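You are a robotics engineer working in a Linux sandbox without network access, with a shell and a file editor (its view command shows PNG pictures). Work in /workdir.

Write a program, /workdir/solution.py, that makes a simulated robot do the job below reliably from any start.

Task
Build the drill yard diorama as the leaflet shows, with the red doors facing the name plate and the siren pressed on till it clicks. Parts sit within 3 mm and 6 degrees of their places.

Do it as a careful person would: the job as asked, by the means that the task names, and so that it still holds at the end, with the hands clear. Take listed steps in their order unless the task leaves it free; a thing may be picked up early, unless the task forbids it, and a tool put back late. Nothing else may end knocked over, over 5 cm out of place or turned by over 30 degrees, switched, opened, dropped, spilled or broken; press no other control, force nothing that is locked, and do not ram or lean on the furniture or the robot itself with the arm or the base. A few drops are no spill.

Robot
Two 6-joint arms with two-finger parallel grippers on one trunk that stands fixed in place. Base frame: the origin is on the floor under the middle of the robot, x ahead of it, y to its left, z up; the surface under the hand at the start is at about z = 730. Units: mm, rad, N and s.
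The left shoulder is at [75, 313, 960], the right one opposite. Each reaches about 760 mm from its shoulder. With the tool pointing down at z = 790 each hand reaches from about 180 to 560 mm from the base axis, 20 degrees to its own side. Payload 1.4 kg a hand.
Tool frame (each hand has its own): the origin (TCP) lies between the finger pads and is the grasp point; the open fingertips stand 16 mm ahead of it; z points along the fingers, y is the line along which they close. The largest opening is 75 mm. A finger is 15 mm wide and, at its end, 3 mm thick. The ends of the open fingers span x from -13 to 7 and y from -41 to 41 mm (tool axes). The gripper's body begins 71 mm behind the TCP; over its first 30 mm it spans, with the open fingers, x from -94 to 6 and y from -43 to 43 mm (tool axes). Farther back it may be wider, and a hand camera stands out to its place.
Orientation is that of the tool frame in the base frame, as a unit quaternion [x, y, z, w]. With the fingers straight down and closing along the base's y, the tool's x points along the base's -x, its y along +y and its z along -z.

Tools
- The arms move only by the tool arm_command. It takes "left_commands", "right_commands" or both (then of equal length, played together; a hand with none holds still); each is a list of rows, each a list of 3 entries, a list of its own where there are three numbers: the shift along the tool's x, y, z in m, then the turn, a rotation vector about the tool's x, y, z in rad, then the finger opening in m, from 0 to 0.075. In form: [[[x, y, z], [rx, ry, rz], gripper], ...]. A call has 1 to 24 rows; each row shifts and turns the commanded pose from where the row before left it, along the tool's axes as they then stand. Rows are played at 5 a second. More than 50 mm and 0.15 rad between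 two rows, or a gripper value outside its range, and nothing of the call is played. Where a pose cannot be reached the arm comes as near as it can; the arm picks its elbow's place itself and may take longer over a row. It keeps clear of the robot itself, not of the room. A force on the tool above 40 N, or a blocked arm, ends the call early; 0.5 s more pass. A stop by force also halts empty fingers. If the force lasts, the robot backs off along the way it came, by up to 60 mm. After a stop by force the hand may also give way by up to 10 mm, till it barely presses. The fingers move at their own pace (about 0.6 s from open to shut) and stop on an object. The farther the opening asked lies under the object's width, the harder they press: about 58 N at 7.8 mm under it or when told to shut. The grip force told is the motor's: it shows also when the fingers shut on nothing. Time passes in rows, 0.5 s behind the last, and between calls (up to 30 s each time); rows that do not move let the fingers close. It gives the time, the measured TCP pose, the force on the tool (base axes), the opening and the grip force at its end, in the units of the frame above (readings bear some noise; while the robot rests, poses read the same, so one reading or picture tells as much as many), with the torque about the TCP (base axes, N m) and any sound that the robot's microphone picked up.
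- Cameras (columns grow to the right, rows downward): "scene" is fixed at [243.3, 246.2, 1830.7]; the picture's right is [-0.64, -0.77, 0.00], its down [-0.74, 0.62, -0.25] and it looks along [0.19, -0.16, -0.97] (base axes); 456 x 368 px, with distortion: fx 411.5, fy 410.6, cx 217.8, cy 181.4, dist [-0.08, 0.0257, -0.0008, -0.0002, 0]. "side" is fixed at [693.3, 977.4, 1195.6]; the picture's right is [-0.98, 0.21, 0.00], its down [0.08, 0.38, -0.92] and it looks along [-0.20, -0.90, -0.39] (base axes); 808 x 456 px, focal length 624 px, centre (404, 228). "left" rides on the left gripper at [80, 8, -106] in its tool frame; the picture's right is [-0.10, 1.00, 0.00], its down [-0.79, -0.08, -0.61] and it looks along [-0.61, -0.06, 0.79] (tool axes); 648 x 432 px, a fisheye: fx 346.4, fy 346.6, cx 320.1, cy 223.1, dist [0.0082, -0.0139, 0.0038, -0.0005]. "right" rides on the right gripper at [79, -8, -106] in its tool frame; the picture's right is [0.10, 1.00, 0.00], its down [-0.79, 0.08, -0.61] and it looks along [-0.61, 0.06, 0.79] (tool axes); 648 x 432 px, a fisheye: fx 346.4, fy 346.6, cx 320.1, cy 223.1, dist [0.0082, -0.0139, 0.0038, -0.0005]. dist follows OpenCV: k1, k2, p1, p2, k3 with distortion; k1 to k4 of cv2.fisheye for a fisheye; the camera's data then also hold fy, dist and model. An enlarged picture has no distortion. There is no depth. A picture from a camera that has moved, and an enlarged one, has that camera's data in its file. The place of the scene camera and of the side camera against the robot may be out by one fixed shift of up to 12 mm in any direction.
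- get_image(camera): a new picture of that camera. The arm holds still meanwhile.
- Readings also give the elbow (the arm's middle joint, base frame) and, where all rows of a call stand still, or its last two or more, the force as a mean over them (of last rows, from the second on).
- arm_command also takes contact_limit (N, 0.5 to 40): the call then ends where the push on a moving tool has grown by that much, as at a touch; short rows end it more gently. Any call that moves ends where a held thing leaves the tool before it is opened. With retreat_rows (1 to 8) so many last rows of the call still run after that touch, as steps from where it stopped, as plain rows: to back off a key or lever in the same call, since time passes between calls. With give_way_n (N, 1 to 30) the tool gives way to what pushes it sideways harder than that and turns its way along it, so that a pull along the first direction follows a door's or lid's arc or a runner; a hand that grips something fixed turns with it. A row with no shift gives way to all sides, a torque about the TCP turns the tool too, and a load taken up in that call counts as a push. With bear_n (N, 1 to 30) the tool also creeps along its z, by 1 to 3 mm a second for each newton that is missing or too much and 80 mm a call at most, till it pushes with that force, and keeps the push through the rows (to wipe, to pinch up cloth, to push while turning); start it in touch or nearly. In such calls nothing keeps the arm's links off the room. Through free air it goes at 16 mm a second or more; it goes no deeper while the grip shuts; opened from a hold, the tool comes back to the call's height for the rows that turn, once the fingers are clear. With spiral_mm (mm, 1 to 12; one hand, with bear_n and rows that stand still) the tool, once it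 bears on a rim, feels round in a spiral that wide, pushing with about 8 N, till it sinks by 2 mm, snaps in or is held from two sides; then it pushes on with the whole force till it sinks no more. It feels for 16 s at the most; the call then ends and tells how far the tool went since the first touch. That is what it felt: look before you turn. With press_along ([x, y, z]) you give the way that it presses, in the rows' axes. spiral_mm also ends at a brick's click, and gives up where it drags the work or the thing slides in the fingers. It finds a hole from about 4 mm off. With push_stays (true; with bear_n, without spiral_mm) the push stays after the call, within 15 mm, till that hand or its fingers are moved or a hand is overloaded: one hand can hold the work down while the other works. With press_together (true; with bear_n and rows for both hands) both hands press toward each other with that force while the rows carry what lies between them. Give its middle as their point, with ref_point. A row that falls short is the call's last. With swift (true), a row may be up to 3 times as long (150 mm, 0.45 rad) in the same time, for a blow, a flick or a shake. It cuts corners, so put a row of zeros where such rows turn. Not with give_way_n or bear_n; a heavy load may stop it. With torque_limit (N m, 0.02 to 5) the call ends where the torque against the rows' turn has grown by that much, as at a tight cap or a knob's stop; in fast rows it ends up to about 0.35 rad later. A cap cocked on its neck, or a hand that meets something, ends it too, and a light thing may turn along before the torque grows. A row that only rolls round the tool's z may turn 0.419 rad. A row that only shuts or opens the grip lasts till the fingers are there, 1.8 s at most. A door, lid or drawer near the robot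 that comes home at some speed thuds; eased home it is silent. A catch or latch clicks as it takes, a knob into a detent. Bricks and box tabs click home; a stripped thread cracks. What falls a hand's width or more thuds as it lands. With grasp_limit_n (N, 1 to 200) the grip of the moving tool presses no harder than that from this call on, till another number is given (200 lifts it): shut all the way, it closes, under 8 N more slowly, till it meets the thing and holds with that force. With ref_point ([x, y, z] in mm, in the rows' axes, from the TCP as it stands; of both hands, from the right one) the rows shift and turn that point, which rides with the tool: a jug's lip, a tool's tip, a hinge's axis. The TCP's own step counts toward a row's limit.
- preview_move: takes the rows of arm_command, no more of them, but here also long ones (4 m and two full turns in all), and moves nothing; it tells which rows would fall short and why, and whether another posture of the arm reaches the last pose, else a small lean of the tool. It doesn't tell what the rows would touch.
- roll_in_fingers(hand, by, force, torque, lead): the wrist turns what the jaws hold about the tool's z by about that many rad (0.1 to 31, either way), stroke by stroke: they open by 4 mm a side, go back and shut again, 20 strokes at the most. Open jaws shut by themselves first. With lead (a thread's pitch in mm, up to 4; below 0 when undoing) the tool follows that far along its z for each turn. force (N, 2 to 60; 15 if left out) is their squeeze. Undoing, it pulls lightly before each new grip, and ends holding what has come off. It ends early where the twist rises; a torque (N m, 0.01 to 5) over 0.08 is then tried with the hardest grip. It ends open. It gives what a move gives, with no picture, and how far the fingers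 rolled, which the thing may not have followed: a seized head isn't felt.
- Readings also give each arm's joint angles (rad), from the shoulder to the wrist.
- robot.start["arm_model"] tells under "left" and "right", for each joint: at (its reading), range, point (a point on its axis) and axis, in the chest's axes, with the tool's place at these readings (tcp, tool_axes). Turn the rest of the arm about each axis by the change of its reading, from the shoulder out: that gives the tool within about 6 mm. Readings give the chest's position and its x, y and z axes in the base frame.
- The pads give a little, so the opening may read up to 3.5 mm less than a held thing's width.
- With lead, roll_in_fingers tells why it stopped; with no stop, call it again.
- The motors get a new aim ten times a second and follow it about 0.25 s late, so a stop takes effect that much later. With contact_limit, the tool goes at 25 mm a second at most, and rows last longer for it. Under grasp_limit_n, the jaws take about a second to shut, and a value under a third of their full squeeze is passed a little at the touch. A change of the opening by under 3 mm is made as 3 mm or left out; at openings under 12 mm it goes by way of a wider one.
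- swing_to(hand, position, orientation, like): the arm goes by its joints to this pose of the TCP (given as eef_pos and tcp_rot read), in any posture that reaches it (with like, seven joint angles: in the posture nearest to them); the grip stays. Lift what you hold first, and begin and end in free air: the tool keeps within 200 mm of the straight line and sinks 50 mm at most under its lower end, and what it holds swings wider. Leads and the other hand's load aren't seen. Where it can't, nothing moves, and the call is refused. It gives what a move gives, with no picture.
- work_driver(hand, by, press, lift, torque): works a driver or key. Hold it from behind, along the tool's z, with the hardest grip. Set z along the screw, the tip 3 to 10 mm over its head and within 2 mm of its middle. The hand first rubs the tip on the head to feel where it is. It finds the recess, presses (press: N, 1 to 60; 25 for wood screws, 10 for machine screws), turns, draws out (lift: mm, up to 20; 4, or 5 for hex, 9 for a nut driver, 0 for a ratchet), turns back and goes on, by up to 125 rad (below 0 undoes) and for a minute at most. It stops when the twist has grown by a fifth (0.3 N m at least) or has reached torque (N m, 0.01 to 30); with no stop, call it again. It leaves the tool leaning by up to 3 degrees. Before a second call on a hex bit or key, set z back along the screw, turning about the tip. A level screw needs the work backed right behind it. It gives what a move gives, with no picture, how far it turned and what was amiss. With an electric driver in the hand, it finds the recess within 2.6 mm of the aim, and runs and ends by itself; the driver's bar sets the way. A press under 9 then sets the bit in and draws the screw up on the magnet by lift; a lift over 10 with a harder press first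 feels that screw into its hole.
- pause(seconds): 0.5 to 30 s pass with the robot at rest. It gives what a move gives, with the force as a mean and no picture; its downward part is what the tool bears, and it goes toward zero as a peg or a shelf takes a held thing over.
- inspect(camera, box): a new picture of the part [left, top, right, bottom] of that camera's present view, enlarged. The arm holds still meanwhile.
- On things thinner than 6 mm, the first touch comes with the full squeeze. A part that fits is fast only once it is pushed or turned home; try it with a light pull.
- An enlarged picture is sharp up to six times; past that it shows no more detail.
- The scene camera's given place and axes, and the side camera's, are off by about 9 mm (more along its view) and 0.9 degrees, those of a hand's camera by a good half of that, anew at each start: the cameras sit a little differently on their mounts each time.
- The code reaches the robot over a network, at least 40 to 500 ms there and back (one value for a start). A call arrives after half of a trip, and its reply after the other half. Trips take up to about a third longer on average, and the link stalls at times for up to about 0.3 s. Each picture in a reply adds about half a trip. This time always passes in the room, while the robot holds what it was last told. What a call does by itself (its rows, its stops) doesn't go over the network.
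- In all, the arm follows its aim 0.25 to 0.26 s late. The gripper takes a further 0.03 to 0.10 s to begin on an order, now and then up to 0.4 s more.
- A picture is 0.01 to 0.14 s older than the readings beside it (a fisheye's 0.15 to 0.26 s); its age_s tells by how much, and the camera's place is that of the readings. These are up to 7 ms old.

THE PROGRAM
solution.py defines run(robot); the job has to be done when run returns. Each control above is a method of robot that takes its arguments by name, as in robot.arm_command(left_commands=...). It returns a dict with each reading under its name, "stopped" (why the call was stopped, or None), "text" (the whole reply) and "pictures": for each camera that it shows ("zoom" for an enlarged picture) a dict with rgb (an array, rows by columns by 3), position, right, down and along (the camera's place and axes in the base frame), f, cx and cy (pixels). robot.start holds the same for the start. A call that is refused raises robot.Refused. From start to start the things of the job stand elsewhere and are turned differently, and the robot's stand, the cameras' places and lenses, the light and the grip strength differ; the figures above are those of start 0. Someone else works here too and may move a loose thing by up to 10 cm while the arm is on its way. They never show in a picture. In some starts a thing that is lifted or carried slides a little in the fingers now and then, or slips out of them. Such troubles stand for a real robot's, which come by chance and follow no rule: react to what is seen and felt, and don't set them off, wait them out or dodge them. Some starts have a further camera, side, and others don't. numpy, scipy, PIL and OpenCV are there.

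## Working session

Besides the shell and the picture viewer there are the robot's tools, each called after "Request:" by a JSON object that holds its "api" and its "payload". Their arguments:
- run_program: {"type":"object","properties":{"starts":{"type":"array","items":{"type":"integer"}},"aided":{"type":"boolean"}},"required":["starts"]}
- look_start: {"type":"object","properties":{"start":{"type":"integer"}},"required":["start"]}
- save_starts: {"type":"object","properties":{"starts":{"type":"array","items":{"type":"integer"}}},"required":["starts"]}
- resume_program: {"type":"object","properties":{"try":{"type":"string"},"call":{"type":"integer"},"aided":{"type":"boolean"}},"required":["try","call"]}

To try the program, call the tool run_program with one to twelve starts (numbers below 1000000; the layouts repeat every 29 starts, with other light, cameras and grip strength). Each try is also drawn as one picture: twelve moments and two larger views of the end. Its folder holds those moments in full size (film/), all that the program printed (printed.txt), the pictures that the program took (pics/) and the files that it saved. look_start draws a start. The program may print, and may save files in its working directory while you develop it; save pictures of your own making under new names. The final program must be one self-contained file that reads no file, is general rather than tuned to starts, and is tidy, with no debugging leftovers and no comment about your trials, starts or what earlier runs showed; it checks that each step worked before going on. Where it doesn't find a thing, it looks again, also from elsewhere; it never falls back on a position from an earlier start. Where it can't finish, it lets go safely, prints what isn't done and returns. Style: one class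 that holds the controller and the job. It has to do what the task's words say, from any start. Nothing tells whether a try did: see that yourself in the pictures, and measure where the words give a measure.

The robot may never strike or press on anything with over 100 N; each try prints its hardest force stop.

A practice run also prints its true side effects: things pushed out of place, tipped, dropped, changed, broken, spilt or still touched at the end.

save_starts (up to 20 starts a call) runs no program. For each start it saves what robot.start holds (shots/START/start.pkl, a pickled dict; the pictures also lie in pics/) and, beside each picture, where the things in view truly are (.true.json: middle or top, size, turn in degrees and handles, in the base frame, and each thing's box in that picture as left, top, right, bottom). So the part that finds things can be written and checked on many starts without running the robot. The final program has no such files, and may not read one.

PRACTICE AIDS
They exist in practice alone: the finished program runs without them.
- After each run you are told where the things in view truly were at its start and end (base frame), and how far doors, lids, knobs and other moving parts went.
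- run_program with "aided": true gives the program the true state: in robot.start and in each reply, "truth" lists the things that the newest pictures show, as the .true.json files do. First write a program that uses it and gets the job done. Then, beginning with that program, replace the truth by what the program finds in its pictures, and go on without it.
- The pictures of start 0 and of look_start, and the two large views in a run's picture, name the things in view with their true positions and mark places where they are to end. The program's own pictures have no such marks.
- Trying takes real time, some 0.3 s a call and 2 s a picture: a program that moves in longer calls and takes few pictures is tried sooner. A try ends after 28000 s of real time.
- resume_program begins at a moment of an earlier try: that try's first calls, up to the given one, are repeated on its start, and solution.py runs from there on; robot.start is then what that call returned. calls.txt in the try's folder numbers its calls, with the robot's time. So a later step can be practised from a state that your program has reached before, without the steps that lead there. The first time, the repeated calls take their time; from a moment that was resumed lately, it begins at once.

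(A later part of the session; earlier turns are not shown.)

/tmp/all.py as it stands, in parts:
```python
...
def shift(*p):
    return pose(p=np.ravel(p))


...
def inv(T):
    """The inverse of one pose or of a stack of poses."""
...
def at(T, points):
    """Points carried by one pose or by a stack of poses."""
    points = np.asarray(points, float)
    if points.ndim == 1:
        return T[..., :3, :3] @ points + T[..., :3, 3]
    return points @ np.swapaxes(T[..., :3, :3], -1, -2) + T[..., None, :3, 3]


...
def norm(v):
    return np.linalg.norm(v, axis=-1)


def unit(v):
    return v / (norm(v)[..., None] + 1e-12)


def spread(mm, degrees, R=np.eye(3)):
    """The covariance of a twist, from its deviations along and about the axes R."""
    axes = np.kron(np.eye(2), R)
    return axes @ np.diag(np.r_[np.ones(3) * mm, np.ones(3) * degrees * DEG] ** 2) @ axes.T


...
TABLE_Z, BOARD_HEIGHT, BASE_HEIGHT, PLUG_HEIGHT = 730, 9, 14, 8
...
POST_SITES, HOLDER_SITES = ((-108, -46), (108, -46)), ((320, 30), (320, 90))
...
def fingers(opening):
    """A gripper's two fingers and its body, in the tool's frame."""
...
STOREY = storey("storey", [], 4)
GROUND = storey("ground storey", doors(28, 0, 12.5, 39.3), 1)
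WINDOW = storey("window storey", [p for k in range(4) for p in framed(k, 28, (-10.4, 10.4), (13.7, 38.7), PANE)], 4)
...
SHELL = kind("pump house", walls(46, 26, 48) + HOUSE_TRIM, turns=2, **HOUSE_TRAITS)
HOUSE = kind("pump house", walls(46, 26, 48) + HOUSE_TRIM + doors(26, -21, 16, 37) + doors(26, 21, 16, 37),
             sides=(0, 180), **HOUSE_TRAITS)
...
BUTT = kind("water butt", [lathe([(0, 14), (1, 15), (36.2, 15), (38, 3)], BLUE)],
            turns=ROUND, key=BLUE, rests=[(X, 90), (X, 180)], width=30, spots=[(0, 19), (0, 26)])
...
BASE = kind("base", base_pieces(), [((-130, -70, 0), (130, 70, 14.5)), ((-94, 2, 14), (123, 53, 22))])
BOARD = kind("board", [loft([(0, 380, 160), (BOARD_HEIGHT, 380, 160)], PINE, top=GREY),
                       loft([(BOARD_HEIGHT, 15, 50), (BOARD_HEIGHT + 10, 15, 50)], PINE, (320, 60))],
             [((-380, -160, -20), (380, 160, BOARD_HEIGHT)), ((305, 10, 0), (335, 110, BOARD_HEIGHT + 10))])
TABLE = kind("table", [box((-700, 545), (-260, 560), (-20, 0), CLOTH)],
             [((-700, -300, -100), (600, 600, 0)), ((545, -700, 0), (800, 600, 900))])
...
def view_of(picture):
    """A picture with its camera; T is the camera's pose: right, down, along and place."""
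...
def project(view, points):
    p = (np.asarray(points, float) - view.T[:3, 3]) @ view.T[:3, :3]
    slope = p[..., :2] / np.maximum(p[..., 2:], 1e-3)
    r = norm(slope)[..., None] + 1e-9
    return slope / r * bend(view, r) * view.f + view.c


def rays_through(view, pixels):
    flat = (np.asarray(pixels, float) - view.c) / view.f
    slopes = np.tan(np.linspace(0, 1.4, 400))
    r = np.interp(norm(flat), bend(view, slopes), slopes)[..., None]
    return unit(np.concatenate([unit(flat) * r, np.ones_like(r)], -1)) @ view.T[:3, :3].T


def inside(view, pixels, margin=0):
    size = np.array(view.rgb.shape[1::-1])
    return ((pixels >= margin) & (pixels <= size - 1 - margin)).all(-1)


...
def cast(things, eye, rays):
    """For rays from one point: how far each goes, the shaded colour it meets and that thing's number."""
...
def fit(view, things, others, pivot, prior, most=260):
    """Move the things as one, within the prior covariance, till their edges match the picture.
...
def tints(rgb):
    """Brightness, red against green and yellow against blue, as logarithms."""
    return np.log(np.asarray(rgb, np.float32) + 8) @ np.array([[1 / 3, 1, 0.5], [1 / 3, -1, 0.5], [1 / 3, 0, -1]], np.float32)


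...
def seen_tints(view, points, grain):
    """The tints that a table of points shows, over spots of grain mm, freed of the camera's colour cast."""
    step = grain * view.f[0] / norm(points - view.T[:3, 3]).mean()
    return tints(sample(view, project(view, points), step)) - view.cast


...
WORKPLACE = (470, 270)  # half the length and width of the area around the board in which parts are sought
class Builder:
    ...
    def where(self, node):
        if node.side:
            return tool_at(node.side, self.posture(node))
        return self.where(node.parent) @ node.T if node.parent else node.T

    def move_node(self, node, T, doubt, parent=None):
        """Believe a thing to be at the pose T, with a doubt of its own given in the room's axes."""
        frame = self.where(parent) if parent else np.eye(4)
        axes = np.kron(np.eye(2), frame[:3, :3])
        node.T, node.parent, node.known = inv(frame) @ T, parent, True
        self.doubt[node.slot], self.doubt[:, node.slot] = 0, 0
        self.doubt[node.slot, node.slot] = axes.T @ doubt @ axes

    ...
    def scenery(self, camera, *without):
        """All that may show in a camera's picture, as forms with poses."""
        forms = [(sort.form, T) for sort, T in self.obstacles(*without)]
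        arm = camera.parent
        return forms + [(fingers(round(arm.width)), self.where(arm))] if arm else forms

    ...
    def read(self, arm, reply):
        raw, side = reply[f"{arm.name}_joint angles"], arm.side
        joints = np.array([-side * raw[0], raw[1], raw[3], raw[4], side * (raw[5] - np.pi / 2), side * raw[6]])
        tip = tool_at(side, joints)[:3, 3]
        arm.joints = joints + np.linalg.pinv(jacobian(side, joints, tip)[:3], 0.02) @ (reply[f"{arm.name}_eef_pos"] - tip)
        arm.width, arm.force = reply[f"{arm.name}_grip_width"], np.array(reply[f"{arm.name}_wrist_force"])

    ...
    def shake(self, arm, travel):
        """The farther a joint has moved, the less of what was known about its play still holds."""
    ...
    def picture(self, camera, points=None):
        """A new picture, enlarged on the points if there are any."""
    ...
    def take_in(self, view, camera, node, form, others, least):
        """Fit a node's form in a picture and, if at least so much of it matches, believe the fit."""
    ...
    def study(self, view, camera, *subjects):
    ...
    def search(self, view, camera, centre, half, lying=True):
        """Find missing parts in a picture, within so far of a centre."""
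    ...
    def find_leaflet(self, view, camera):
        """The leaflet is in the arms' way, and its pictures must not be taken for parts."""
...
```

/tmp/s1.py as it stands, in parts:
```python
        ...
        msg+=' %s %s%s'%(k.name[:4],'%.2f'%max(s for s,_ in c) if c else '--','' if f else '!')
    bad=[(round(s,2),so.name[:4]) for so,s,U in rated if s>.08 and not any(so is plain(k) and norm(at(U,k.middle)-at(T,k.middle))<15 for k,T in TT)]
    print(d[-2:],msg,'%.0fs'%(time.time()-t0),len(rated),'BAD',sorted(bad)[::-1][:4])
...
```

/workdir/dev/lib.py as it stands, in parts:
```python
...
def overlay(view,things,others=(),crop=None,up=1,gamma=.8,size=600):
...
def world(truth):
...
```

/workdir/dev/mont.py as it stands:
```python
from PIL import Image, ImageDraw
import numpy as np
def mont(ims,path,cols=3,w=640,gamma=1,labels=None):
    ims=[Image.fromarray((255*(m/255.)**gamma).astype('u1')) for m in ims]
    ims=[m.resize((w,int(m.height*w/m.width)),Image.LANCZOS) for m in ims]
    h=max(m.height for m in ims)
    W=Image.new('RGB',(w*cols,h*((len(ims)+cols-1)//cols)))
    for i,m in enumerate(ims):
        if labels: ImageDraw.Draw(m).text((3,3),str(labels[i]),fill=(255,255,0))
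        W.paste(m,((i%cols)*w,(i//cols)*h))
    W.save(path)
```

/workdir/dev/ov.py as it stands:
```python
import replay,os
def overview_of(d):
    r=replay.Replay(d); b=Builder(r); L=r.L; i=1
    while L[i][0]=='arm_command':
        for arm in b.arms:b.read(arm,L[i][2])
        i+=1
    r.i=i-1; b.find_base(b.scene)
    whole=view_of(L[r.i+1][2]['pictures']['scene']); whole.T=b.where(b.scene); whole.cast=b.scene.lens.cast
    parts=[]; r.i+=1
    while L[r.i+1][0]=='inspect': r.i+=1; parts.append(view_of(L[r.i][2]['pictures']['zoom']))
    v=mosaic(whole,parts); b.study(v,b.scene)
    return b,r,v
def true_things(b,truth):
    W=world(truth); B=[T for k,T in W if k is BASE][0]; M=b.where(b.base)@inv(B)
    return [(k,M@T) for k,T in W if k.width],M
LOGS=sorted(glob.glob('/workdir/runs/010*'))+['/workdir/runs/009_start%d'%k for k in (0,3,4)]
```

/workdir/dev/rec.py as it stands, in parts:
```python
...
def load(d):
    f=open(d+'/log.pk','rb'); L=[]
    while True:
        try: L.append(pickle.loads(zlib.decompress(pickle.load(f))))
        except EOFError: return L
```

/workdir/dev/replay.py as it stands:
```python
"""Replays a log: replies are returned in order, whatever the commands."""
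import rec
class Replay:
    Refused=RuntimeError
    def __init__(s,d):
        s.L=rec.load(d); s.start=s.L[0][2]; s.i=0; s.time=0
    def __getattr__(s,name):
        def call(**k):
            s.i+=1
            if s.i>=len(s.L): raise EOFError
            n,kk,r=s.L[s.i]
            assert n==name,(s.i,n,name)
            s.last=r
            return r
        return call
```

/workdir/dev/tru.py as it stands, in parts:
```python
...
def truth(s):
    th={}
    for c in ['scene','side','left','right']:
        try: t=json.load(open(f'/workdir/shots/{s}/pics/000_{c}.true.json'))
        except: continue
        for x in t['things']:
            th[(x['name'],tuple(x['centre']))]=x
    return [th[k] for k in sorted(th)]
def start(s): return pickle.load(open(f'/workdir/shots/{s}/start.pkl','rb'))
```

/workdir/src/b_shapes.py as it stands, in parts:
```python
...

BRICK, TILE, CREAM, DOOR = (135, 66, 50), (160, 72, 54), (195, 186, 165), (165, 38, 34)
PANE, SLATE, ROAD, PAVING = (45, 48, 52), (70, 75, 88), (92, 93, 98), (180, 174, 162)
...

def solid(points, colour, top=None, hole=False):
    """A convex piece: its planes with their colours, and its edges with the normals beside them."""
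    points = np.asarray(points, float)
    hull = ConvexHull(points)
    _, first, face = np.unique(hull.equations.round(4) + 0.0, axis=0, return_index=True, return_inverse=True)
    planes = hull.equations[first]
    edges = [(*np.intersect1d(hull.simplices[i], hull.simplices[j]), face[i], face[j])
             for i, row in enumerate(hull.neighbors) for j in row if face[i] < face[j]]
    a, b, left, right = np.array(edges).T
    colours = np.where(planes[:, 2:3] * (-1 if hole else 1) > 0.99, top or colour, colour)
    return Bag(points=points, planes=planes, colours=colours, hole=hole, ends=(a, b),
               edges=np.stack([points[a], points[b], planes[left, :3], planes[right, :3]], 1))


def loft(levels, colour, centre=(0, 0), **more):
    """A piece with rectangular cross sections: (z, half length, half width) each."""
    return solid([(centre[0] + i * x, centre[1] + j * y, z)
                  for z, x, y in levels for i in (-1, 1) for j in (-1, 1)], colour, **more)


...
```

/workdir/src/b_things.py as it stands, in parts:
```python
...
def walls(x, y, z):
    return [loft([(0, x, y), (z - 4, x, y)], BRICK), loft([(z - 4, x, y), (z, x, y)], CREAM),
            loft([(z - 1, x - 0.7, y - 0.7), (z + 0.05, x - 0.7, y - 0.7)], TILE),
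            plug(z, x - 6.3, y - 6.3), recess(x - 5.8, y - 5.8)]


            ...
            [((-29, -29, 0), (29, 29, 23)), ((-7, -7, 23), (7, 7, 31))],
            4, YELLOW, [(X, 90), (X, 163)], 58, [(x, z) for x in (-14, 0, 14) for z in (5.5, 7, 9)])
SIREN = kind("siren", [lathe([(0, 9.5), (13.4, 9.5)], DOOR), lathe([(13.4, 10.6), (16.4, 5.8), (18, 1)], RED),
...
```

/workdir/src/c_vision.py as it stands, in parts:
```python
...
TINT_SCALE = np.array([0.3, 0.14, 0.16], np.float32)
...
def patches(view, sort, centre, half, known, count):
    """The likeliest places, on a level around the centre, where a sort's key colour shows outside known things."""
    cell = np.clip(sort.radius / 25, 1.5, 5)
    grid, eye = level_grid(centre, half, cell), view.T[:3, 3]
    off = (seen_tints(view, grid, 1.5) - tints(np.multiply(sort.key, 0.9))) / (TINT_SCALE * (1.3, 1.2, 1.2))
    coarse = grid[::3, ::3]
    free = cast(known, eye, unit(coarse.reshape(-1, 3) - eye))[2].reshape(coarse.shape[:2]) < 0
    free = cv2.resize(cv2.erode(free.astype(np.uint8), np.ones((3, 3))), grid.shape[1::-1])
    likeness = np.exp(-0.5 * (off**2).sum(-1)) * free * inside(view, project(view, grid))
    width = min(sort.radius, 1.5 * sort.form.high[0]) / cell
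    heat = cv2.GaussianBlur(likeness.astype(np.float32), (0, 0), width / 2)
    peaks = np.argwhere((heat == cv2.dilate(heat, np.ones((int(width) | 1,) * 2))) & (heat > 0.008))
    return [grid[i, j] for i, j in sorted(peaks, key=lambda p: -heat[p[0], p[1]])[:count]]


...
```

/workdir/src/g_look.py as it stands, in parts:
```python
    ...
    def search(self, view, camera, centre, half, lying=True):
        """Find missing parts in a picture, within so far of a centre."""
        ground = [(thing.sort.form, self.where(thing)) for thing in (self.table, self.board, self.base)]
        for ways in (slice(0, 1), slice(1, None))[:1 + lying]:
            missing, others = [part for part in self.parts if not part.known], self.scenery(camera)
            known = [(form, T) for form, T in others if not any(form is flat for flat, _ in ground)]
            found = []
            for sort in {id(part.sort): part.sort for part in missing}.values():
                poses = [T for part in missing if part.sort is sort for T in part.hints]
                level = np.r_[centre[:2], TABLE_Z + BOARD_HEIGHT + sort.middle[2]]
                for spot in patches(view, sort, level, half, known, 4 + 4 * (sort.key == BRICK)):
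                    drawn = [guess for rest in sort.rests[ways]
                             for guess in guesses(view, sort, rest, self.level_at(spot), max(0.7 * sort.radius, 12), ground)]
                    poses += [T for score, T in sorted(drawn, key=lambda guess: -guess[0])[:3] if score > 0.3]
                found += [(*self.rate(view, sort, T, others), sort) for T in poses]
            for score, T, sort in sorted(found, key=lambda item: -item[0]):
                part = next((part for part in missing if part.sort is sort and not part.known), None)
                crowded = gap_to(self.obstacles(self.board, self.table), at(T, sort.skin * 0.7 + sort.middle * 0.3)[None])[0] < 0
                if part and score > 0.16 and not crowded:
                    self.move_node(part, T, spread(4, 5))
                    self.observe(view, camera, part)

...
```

View /tmp/a.png

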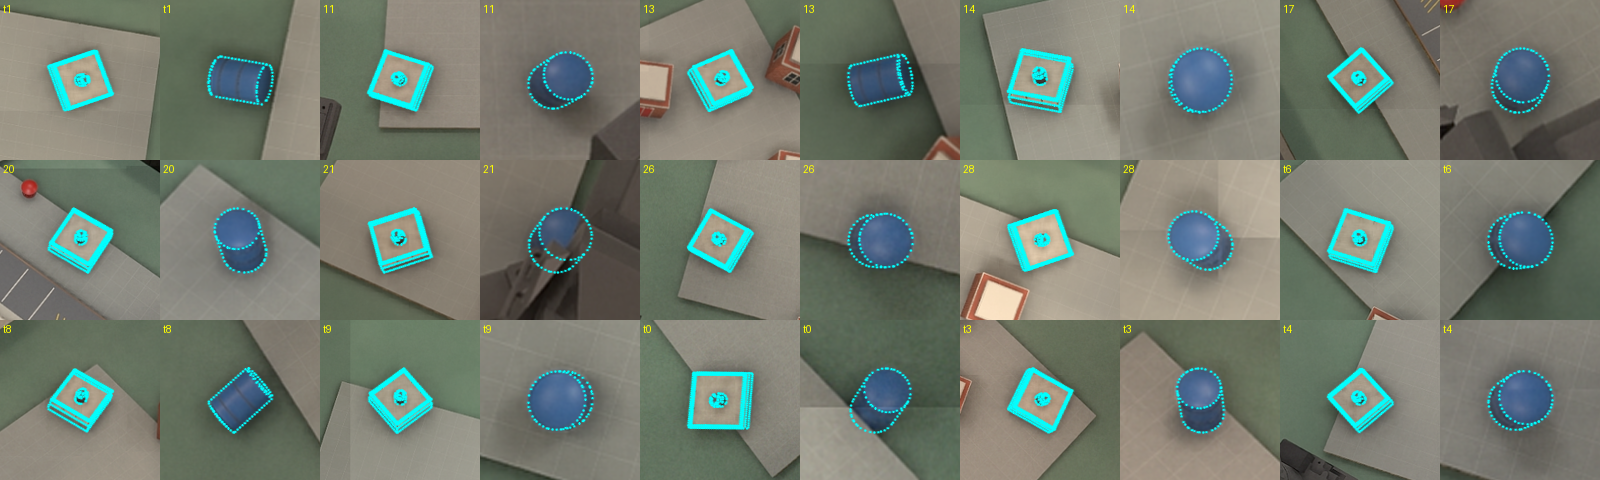

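```bash
cd /workdir; cat >> dev/ov.py <<'E'
def hand_views(b,r,truth=True):
    """Goes on through the log, yielding each hand picture after the filter took it in."""
    L=r.L
    while r.i<len(L)-1:
        n,k,rep=L[r.i+1]
        if n=='arm_command':
            r.i+=1
            for arm in b.arms:
                q=arm.joints; b.read(arm,rep); b.shake(arm,abs(arm.joints-q))
        elif k['camera']=='scene': r.i+=1
        else:
            arm=[a for a in b.arms if a.name==k['camera']][0]
            view=b.picture(arm.camera)
            b.take_in(view, arm.camera, arm, fingers(round(arm.width)), b.scenery(b.scene), 0.25)
            b.study(view,arm.camera)
            yield arm,view
E
cat > /tmp/c2.py <<'E'
exec(open('/workdir/dev/lib.py').read()); exec(open('/workdir/dev/ov.py').read())
import collections
acc=collections.defaultdict(list)
names={v:k for k,v in globals().items() if k.isupper() and isinstance(v,tuple) and len(v)==3 and all(isinstance(x,int) for x in v)}
def do(b,r,v,cam,tagc):
    TT,M=true_things(b,r.start['truth']); others=b.scenery(cam); eye=v.T[:3,3]
    G=[]
    for k,T in TT:
        if not inside(v,project(v,at(T,k.middle)),10) or (at(T,k.middle)-eye)@v.T[:3,2]<30: continue
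        f=fit(v,[(k.form,T)],others+[(g.form,U) for g,U in TT if U is not T],at(T,k.middle),spread(2,(7,7,2)))
        if f.match>.3: G.append((k,f.motion@T)); acc['~match',k.name,tagc].append([f.match]*3)
    for k,T in G+[(BASE,b.where(b.base)),(TABLE,b.where(b.table)),(BOARD,b.where(b.board))]:
        sp=at(T,k.form.low+np.random.rand(1500,3)*(k.form.high-k.form.low)); rays=unit(sp-eye)
        things=[(k.form,T)]+[(f,U) for f,U in others+[(g.form,U) for g,U in TT] if norm(U[:3,3]-T[:3,3])>12 or f is not k.form]
        dep,col,wh=cast(things,eye,rays); ok=(wh==0)&inside(v,project(v,sp))
        for dx in (v.T[:3,0],-v.T[:3,0],v.T[:3,1],-v.T[:3,1]):
            ok&=abs(cast(things,eye,unit(rays+dx*1.5/v.f[0]))[1]-col).max(1)<8
        if ok.sum()<30: continue
        off=seen_tints(v,sp[None,ok],.5)[0]-tints(col[ok]); ch=unit(col[ok])
        for c,n in names.items():
            s=ch@unit(np.array(c,float))>.9999999; sh=col[ok][:,0]/c[0]
            for tag,ss in (('top',s&(sh>.85)),('side',s&(sh<=.85))):
                if ss.sum()>15: acc[n,tag,tagc].append(np.median(off[ss],0))
for d in LOGS[::2]:
    b,r,v=overview_of(d); b.find_leaflet(v,b.scene); do(b,r,v,b.scene,'scene')
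    for arm,v in hand_views(b,r): do(b,r,v,arm.camera,'hand')
M=np.array([[1 / 3, 1, 0.5], [1 / 3, -1, 0.5], [1 / 3, 0, -1]])
for key in sorted(acc):
    a=np.array(acc[key])
    if len(a)>3:
        c=[k for k,n in names.items() if n==key[0]]
        new=(np.exp((tints(c[0])+np.median(a,0))@np.linalg.inv(M))-8).round() if c else a.min().round(2)
        print(*key,len(a),np.median(a,0),a.std(0),new)
E
time python3 /tmp/c2.py
```

```text
BLUE side hand 15 [-0.04  0.13  0.23] [0.08 0.08 0.09] [ 45.  76. 119.]
BLUE side scene 6 [0.08 0.25 0.35] [0.14 0.12 0.13] [ 58.  85. 124.]
BLUE top hand 14 [0.23 0.18 0.23] [0.08 0.05 0.05] [ 64.  99. 157.]
BLUE top scene 7 [0.11 0.17 0.23] [0.08 0.01 0.01] [ 55.  87. 138.]
BRICK side hand 119 [ 0.14 -0.13 -0.04] [0.12 0.02 0.02] [144.  81.  60.]
BRICK side scene 30 [ 0.18 -0.15 -0.07] [0.08 0.03 0.03] [148.  86.  65.]
CLOTH top hand 48 [ 0.11  0.11 -0.04] [0.09 0.01 0.01] [ 99. 122. 102.]
CLOTH top scene 8 [ 0.07  0.11 -0.04] [0.02 0.   0.  ] [ 94. 116.  98.]
CREAM side hand 119 [-0.29  0.09  0.06] [0.17 0.04 0.02] [153. 133. 115.]
CREAM top hand 142 [ 0.15  0.   -0.03] [0.1  0.   0.01] [226. 215. 197.]
CREAM top scene 40 [ 0.1   0.   -0.03] [0.06 0.01 0.01] [216. 205. 188.]
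DOOR side hand 54 [-0.13 -0.22 -0.05] [0.27 0.15 0.1 ] [125.  36.  30.]
DOOR side scene 6 [ 0.26 -0.34 -0.15] [0.11 0.11 0.06] [173.  59.  52.]
GLASS side hand 16 [ 0.14 -0.01 -0.09] [0.07 0.01 0.04] [223. 209. 155.]
GREEN side hand 25 [0.18 0.2  0.07] [0.1  0.08 0.02] [54. 80. 60.]
GREEN side scene 15 [0.19 0.31 0.15] [0.1  0.03 0.03] [60. 79. 58.]
GREEN top hand 18 [0.39 0.28 0.04] [0.17 0.09 0.02] [72. 96. 79.]
GREEN top scene 16 [0.13 0.14 0.02] [0.04 0.01 0.01] [48. 77. 59.]
GREY top hand 48 [ 0.03 -0.    0.  ] [0.04 0.   0.  ] [147. 147. 140.]
GREY top scene 8 [ 0.01 -0.   -0.  ] [0.02 0.   0.  ] [144. 144. 137.]
IRON side hand 22 [-0.07  0.03  0.1 ] [0.13 0.02 0.03] [61. 60. 59.]
IRON top scene 6 [ 0.22 -0.01  0.02] [0.03 0.01 0.01] [79. 81. 85.]
PANE side hand 60 [0.09 0.05 0.14] [0.17 0.03 0.03] [55. 55. 52.]
PANE side scene 10 [0.19 0.06 0.16] [0.09 0.01 0.01] [62. 61. 58.]
PAVING top hand 48 [0.02 0.01 0.02] [0.06 0.   0.  ] [185. 177. 163.]
PAVING top scene 8 [0.01 0.01 0.02] [0.03 0.   0.  ] [184. 177. 163.]
RED top hand 26 [ 0.24 -0.36 -0.15] [0.12 0.09 0.06] [193.  59.  54.]
RED top scene 8 [ 0.15 -0.25 -0.08] [0.09 0.1  0.09] [190.  51.  46.]
ROAD top hand 48 [0.07 0.02 0.04] [0.06 0.   0.01] [101. 101. 102.]
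ROAD top scene 8 [0.04 0.02 0.04] [0.03 0.   0.  ] [98. 98. 99.]
SLATE side hand 9 [-0.2   0.03  0.12] [0.11 0.01 0.02] [60. 62. 65.]
SLATE top hand 31 [0.04 0.04 0.11] [0.06 0.01 0.01] [78. 80. 85.]
SLATE top scene 8 [0.08 0.04 0.11] [0.04 0.   0.  ] [81. 84. 89.]
STONE side hand 38 [-0.12 -0.02 -0.01] [0.16 0.01 0.03] [144. 137. 123.]
STONE top hand 27 [0.04 0.01 0.01] [0.1  0.01 0.02] [173. 161. 143.]
STONE top scene 8 [ 0.05 -0.   -0.  ] [0.03 0.01 0.01] [173. 163. 145.]
TILE top hand 64 [-0.02 -0.16 -0.13] [0.12 0.03 0.03] [139.  74.  58.]
TILE top scene 32 [-0.05 -0.16 -0.12] [0.07 0.01 0.01] [134.  71.  56.]
WOOD side hand 23 [-0.37 -0.07 -0.17] [0.12 0.03 0.05] [73. 52. 34.]
~match ground storey hand 37 [0.47 0.47 0.47] [0.07 0.07 0.07] 0.33
~match ground storey scene 8 [0.52 0.52 0.52] [0.03 0.03 0.03] 0.49
~match lantern post hand 25 [0.57 0.57 0.57] [0.08 0.08 0.08] 0.37
~match lantern post scene 16 [0.63 0.63 0.63] [0.04 0.04 0.04] 0.5
~match pump house hand 27 [0.47 0.47 0.47] [0.07 0.07 0.07] 0.35
~match pump house scene 8 [0.49 0.49 0.49] [0.03 0.03 0.03] 0.43
~match roof hand 31 [0.5 0.5 0.5] [0.08 0.08 0.08] 0.31
~match roof scene 8 [0.41 0.41 0.41] [0.03 0.03 0.03] 0.39
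~match roof deck hand 27 [0.38 0.38 0.38] [0.08 0.08 0.08] 0.31
~match roof deck scene 8 [0.48 0.48 0.48] [0.05 0.05 0.05] 0.39
~match siren hand 30 [0.67 0.67 0.67] [0.08 0.08 0.08] 0.44
~match siren scene 8 [0.7 0.7 0.7] [0.04 0.04 0.04] 0.64
~match water butt hand 15 [0.6 0.6 0.6] [0.08 0.08 0.08] 0.48
~match water butt scene 7 [0.57 0.57 0.57] [0.05 0.05 0.05] 0.49
~match window storey hand 59 [0.48 0.48 0.48] [0.08 0.08 0.08] 0.32
~match window storey scene 16 [0.5 0.5 0.5] [0.04 0.04 0.04] 0.38
real	0m32.112s
user	0m59.408s
sys	0m0.731s
```

```bash
cd /workdir; python3 - <<'E'
p='src/b_shapes.py'; s=open(p).read()
a=s.index("BRICK, TILE"); b=s.index("\n\ndef solid")
s=s[:a]+'''BRICK, TILE, CREAM, DOOR = (146, 83, 62), (138, 73, 57), (218, 207, 190), (150, 46, 40)
PANE, SLATE, ROAD, PAVING = (57, 57, 54), (79, 81, 86), (100, 100, 101), (184, 177, 163)
WOOD, PINE, YELLOW, WHITE = (90, 63, 41), (178, 146, 98), (200, 165, 75), (225, 220, 205)
BLUE, RED, GREEN, BAND = (56, 88, 135), (190, 55, 50), (55, 82, 62), (175, 155, 135)
GREY, CLOTH, IRON, GLASS = (143, 143, 136), (95, 118, 99), (68, 69, 72), (220, 205, 152)
STONE, BRASS, PAPER, CARBON = (170, 160, 143), (150, 115, 45), (220, 210, 195), (52, 52, 52)
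'''+s[b:]
open(p,'w').write(s)
p='src/b_things.py'; s=open(p).read()
s=s.replace("loft([(z - 4, x, y), (z, x, y)], CREAM),","loft([(z - 4, x, y), (z, x, y)], BAND),")
s=s.replace("4, YELLOW, [(X, 90), (X, 163)]","4, STONE, [(X, 90), (X, 163)]")
open(p,'w').write(s)
p='src/c_vision.py'; s=open(p).read()
a=s.index("    off = (seen_tints(view, grid, 1.5) - tints(np.multiply"); b=s.index("    coarse = grid")
s=s[:a]+'''    off = seen_tints(view, grid, 1.5)[..., None, :] - tints(np.multiply([sort.key, GREY, CLOTH], 0.95))
    sharp = norm(off / (0.3, 0.04, 0.04))
'''+s[b:]
s=s.replace("    likeness = np.exp(-0.5 * (off**2).sum(-1)) * free * inside(view, project(view, grid))\n",
"    likeness = np.exp(-0.5 * norm(off[..., 0, :] / TINT_SCALE) ** 2) * (sharp.argmin(-1) == 0)\n    likeness *= free * inside(view, project(view, grid))\n")
open(p,'w').write(s)
p='src/g_look.py'; s=open(p).read()
s=s.replace("self.move_node(part, T, spread(4, 5))","self.move_node(part, T, spread(3, 4), self.board)")
open(p,'w').write(s)
E
sed -i 's/bad=\[(round(s,2)/bad=[(round(float(s),2)/' /tmp/s1.py; python3 /tmp/s1.py
```

```text
t1  grou 0.51 wind 0.51 wind 0.43 roof 0.47 pump 0.48 roof 0.43 wate 0.36 lant 0.44 lant 0.42 sire 0.35 3s 44 BAD [(0.29, 'stor'), (0.28, 'stor'), (0.15, 'roof'), (0.15, 'roof')]
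11  grou 0.54 wind 0.47 wind 0.52 roof 0.46 pump 0.51 roof 0.50! wate 0.48 lant 0.35 lant 0.33 sire 0.41 2s 40 BAD [(0.32, 'stor'), (0.31, 'stor'), (0.28, 'roof'), (0.17, 'pump')]
13  grou 0.47 wind 0.39 wind 0.44 roof 0.39 pump 0.41 roof 0.44! wate 0.34 lant 0.36 lant 0.40 sire 0.43 3s 42 BAD [(0.3, 'stor'), (0.3, 'stor'), (0.16, 'pump'), (0.16, 'pump')]
14  grou 0.54 wind 0.40 wind 0.40 roof 0.44 pump 0.44 roof 0.49 wate 0.55 lant 0.45 lant 0.40 sire 0.52 3s 39 BAD [(0.28, 'stor'), (0.28, 'stor'), (0.18, 'pump'), (0.18, 'pump')]
17  grou 0.45 wind 0.42 wind 0.43 roof 0.44 pump 0.45 roof 0.44 wate 0.44 lant 0.39 lant 0.40 sire 0.49 3s 44 BAD [(0.32, 'stor'), (0.24, 'stor'), (0.2, 'pump'), (0.17, 'pump')]
20  grou 0.58 wind 0.50 wind 0.47 roof 0.43 pump 0.47 roof 0.49! wate 0.61 lant 0.45 lant 0.46 sire 0.37 2s 40 BAD [(0.19, 'stor'), (0.19, 'stor'), (0.16, 'pump'), (0.15, 'pump')]
21  grou 0.49 wind 0.29 wind 0.43 roof 0.43 pump 0.51 roof 0.42 wate 0.06! lant 0.33 lant 0.36 sire 0.50 3s 41 BAD [(0.33, 'stor'), (0.33, 'stor'), (0.17, 'pump'), (0.17, 'pump')]
26  grou 0.45 wind 0.43 wind 0.42 roof 0.43 pump 0.44 roof 0.50! wate 0.44 lant 0.38 lant 0.39 sire 0.47 2s 44 BAD [(0.27, 'roof'), (0.2, 'stor'), (0.2, 'stor'), (0.13, 'pump')]
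28  grou 0.53 wind 0.43 wind 0.47 roof 0.48 pump 0.45 roof 0.35! wate 0.51 lant 0.44 lant 0.44 sire 0.40 2s 41 BAD [(0.25, 'stor'), (0.24, 'stor'), (0.15, 'pump'), (0.15, 'pump')]
t6  grou 0.52 wind 0.47 wind 0.46 roof 0.45 pump 0.44 roof 0.41 wate 0.44 lant 0.37 lant 0.44 sire 0.52 2s 39 BAD [(0.27, 'stor'), (0.26, 'stor'), (0.16, 'pump'), (0.16, 'pump')]
t8  grou 0.50 wind 0.44 wind 0.39 roof 0.40 pump 0.47 roof 0.51 wate 0.19 lant 0.46 lant 0.50 sire 0.43 2s 37 BAD [(0.19, 'stor'), (0.19, 'stor'), (0.16, 'pump'), (0.15, 'pump')]
t9  grou 0.46 wind 0.43 wind 0.52 roof 0.42 pump 0.49 roof --! wate 0.44 lant 0.50 lant 0.52 sire 0.38 2s 40 BAD [(0.2, 'stor'), (0.19, 'stor'), (0.15, 'pump'), (0.14, 'pump')]
t0  grou 0.54 wind 0.44 wind 0.41 roof 0.51 pump 0.37 roof 0.44 wate 0.55 lant 0.46 lant 0.46 sire 0.44 3s 48 BAD [(0.32, 'roof'), (0.24, 'stor'), (0.19, 'stor'), (0.15, 'pump')]
t3  grou 0.48 wind 0.46 wind 0.49 roof 0.46 pump 0.53 roof 0.53 wate 0.54 lant 0.43 lant 0.43 sire 0.44 2s 41 BAD [(0.25, 'roof'), (0.22, 'stor'), (0.2, 'stor'), (0.16, 'pump')]
t4  grou 0.46 wind 0.38 wind 0.42 roof 0.44 pump 0.41 roof 0.43 wate 0.44 lant 0.41 lant 0.43 sire 0.29 2s 37 BAD [(0.26, 'stor'), (0.26, 'stor'), (0.26, 'roof'), (0.16, 'pump')]
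```

```bash
cd /workdir; cat > /tmp/s2.py <<'E'
exec(open('/workdir/dev/lib.py').read()); exec(open('/workdir/dev/ov.py').read())
import collections
ims=[];lab=[]; E=collections.defaultdict(list)
def plain(k): return STOREY if k is GROUND or k is WINDOW else SHELL if k is HOUSE else k
for d in LOGS:
    b,r,v=overview_of(d); b.find_leaflet(v,b.scene)
    for p,s in zip(b.parts[-2:],HOLDER_SITES): p.hints=[b.where(b.board)@shift(*s,BOARD_HEIGHT)]
    b.search(v,b.scene,b.where(b.board)[:3,3],WORKPLACE[::-1])
    TT,M=true_things(b,r.start['truth'])
    for k,T in TT:
        f=[(at(b.where(p),k.middle)-at(T,k.middle),p) for p in b.parts if p.known and p.plain is plain(k)]
        if not f: print(d[-2:],k.name,'none'); ims.append(overlay(v,[(k.form,T)],crop=2.5,size=240)); lab.append(d[-2:]+' true'); continue
        e,p=min(f,key=lambda x:norm(x[0])); E[k.name].append(e)
        if norm(e)>8: print(d[-2:],k.name,e); ims.append(overlay(v,[(p.sort.form,b.where(p))],crop=2.5,size=240)); lab.append(d[-2:])
for k,e in E.items(): print(k,np.median(e,0),np.std(e,0))
mont(ims,'/tmp/a.png',6,240,labels=lab)
E
python3 /tmp/s2.py
```

```text
t1 window storey [-0.11 -2.83  9.42]
t1 roof [-0.27 -3.18 -8.43]
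11 window storey [-2.59 -1.31  7.9 ]
11 roof [  4.84  -3.79 -14.21]
13 ground storey [ 1.84 -2.13  7.61]
13 window storey [ 0.87 -3.65  9.4 ]
13 pump house [1.36 2.64 9.72]
13 roof [ -3.31  -1.81 -12.18]
14 pump house [-1.51 -2.18  7.67]
14 roof [ 2.47  0.48 -7.62]
17 ground storey [-0.74 -3.82  8.09]
17 roof deck [ 1.34  2.42 -8.61]
17 roof [ 2.87  1.39 -7.48]
20 roof [ -4.97  -4.95 -10.77]
21 water butt none
26 window storey [-1.63  0.28  8.06]
26 roof [  2.74  -2.32 -12.44]
28 window storey [-1.3  -0.44  9.06]
28 roof [ -2.88  -2.22 -14.2 ]
t6 roof [ 3.04  0.59 -8.01]
t8 ground storey [ 3.23 -2.03  8.24]
t8 water butt [3.95 5.84 4.6 ]
t9 ground storey [ 1.55 -2.47  8.47]
t9 roof [ -3.76   0.51 -11.58]
t9 lantern post [ 1.61  0.45 11.74]
t0 window storey [-2.14 -0.39  8.33]
t0 pump house [-2.72  0.35  8.8 ]
t0 roof [  0.63  -4.23 -10.76]
t3 ground storey [ 3.89  0.69 10.45]
t4 ground storey [-1.59 -1.23 10.01]
t4 window storey [-2.46 -1.96  7.65]
t4 roof [ 2.92 -0.66 -9.3 ]
ground storey [ 0.04 -1.12  7.29] [1.64 1.33 2.88]
window storey [-0.41 -1.12  5.39] [1.34 1.04 2.36]
roof deck [ 0.41  1.03 -2.  ] [0.57 1.04 2.94]
pump house [-0.67  0.59  5.9 ] [1.34 1.11 2.1 ]
roof [ 0.63 -1.81 -9.3 ] [2.93 2.05 2.95]
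water butt [ 0.34 -0.32 -1.25] [1.03 1.6  1.96]
lantern post [ 0.94 -0.5  -1.25] [0.78 1.21 3.64]
siren [ 0.2   0.03 -2.08] [0.5  0.39 0.58]
```

View /tmp/a.png

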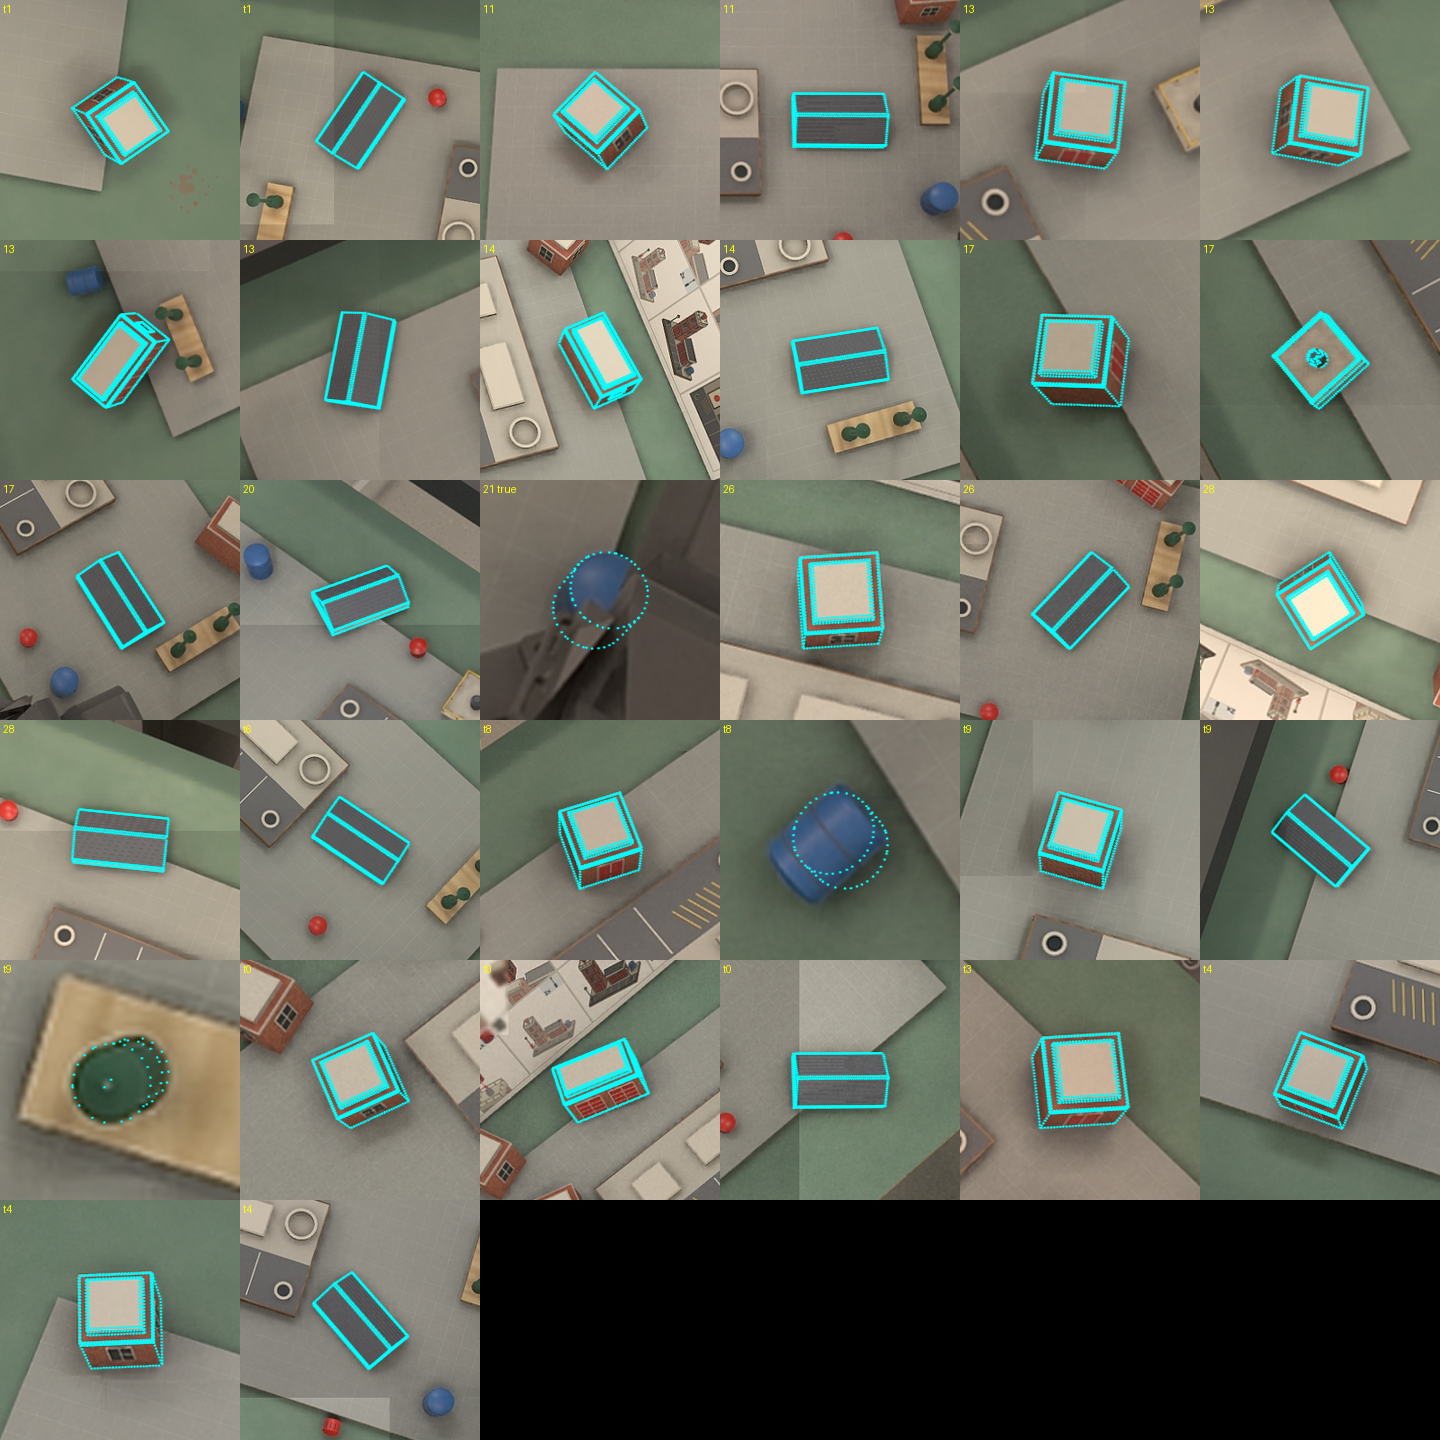

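```bash
cd /workdir; cat > /tmp/b1.py <<'E'
exec(open('/workdir/dev/lib.py').read())
C=[]
for d in sorted(glob.glob('/workdir/runs/00[5-8]*')):
    try: L=pickle.load(open(d+'/log.pkl','rb'))
    except Exception as e: continue
    for i,(n,k,r) in enumerate(L):
        for cam,p in r.get('pictures',{}).items():
            rgb=p['rgb'].astype(int); m=((rgb[...,2]-rgb[...,0]>35)&(rgb[...,2]-rgb[...,1]>20)).astype('u1')
            nn,lab,st,cen=cv2.connectedComponentsWithStats(m)
            if nn>1:
                j=1+st[1:,4].argmax(); C.append((st[j,4],d[-11:]+' %d %s'%(i,cam),p['rgb'],st[j]))
C.sort(key=lambda c:-c[0]); ims=[];lab=[]
for a,n,rgb,(x,y,w,h,_) in C[:24:2]:
    s=int(max(w,h)*.7); im=cv2.getRectSubPix(rgb,(2*s,2*s),(x+w/2,y+h/2)); ims.append(im); lab.append(n)
mont(ims,'/tmp/a.png',6,280,gamma=.7,labels=lab)
E
python3 /tmp/b1.py
```

```text
(no output)
```

View /tmp/a.png

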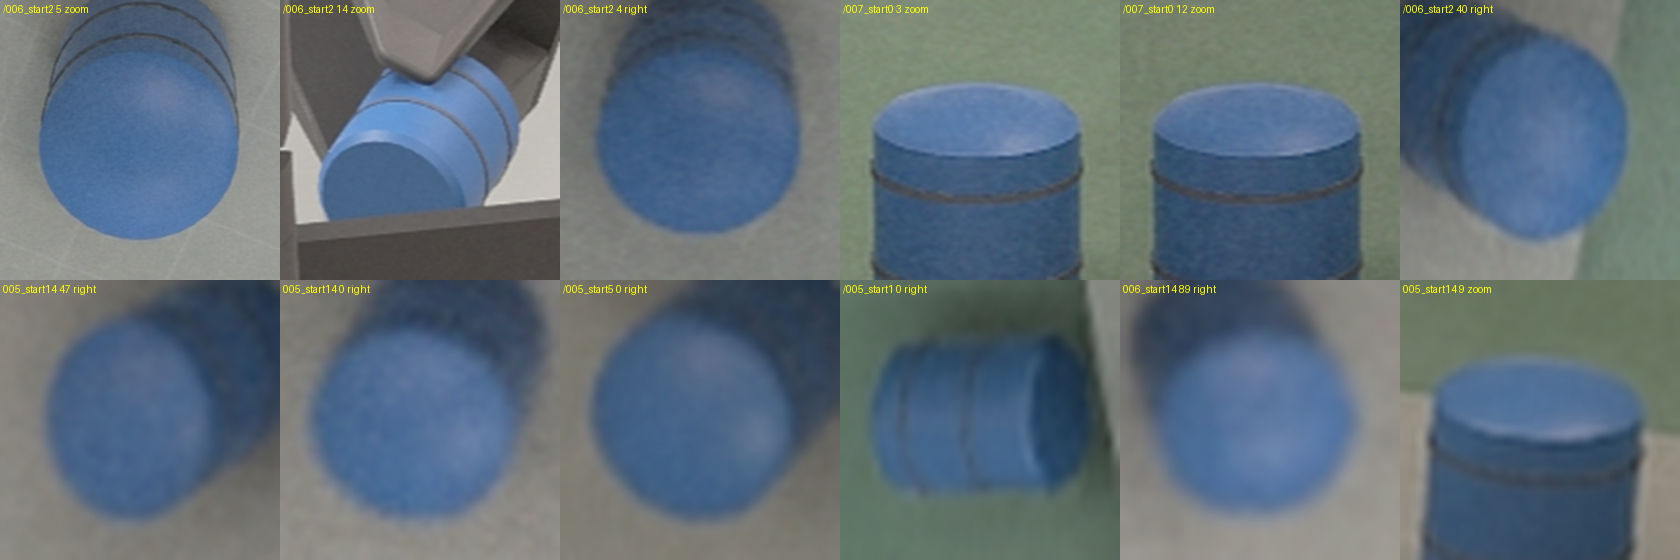

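```bash
cd /workdir; cat > /tmp/b2.py <<'E'
exec(open('/workdir/dev/lib.py').read())
ims=[]
for d,i,cam in [('007_start0',3,'zoom'),('007_start0',12,'zoom'),('005_start14',9,'zoom'),('006_start2',5,'zoom')]:
    L=pickle.load(open('/workdir/runs/'+d+'/log.pkl','rb')); v=view_of(L[i][2]['pictures'][cam])
    T=[T for k,T in world(tru.truth(int(d.split('start')[1]))) if k is BUTT][0]
    rgb=v.rgb.astype(int); m=((rgb[...,2]-rgb[...,0]>25)&(rgb[...,2]-rgb[...,1]>12)); c=np.argwhere(m).mean(0)[::-1]
    eye=v.T[:3,3]; T=shift(eye+rays_through(v,c)*norm(at(T,BUTT.middle)-eye)-at(T,BUTT.middle))@T
    for s in (4,1): f=fit(v,[(BUTT.form,T)],[(TABLE.form,shift(T[0,3],T[1,3],700))],at(T,BUTT.middle),spread(s*2,s/2)); T=f.motion@T
    e=at(inv(T),eye); a=np.arctan2(e[1],e[0]); zs=np.arange(0,37,.25)
    P=np.array([[(15*np.cos(a+b),15*np.sin(a+b),z) for z in zs] for b in np.linspace(-.6,.6,9)])
    pr=seen_tints(v,at(T,P.reshape(-1,3)).reshape(P.shape),.1).mean(0)[:,2]
    pk=[(zs[j],round(float(pr[j]-np.median(pr)),2),(pr[max(j-8,0):j+8]-np.median(pr)>(pr[j]-np.median(pr))/2).sum()*.25) for j in range(2,len(zs)-2) if pr[j]==pr[max(j-8,0):j+8].max() and pr[j]>np.median(pr)+.1]
    print(d,i,round(f.match,2),pk); ims.append(overlay(v,[(BUTT.form,T)],crop=1.3,size=400))
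mont(ims,'/tmp/a.png',4,400)
E
python3 /tmp/b2.py
```

```text
007_start0 3 0.61 [(np.float64(0.5), 0.71, np.float64(2.5)), (np.float64(0.75), 0.71, np.float64(2.75)), (np.float64(1.0), 0.71, np.float64(3.0)), (np.float64(7.0), 0.71, np.float64(4.0)), (np.float64(15.25), 0.4, np.float64(1.75)), (np.float64(29.75), 0.4, np.float64(1.5))]
007_start0 12 0.61 [(np.float64(0.5), 0.7, np.float64(2.5)), (np.float64(7.0), 0.71, np.float64(4.0)), (np.float64(15.25), 0.4, np.float64(1.75)), (np.float64(29.75), 0.39, np.float64(1.5))]
005_start14 9 0.56 [(np.float64(14.75), 0.21, np.float64(3.0)), (np.float64(29.5), 0.2, np.float64(3.0))]
006_start2 5 0.51 [(np.float64(14.0), 0.15, np.float64(3.25)), (np.float64(29.25), 0.15, np.float64(2.25))]
```

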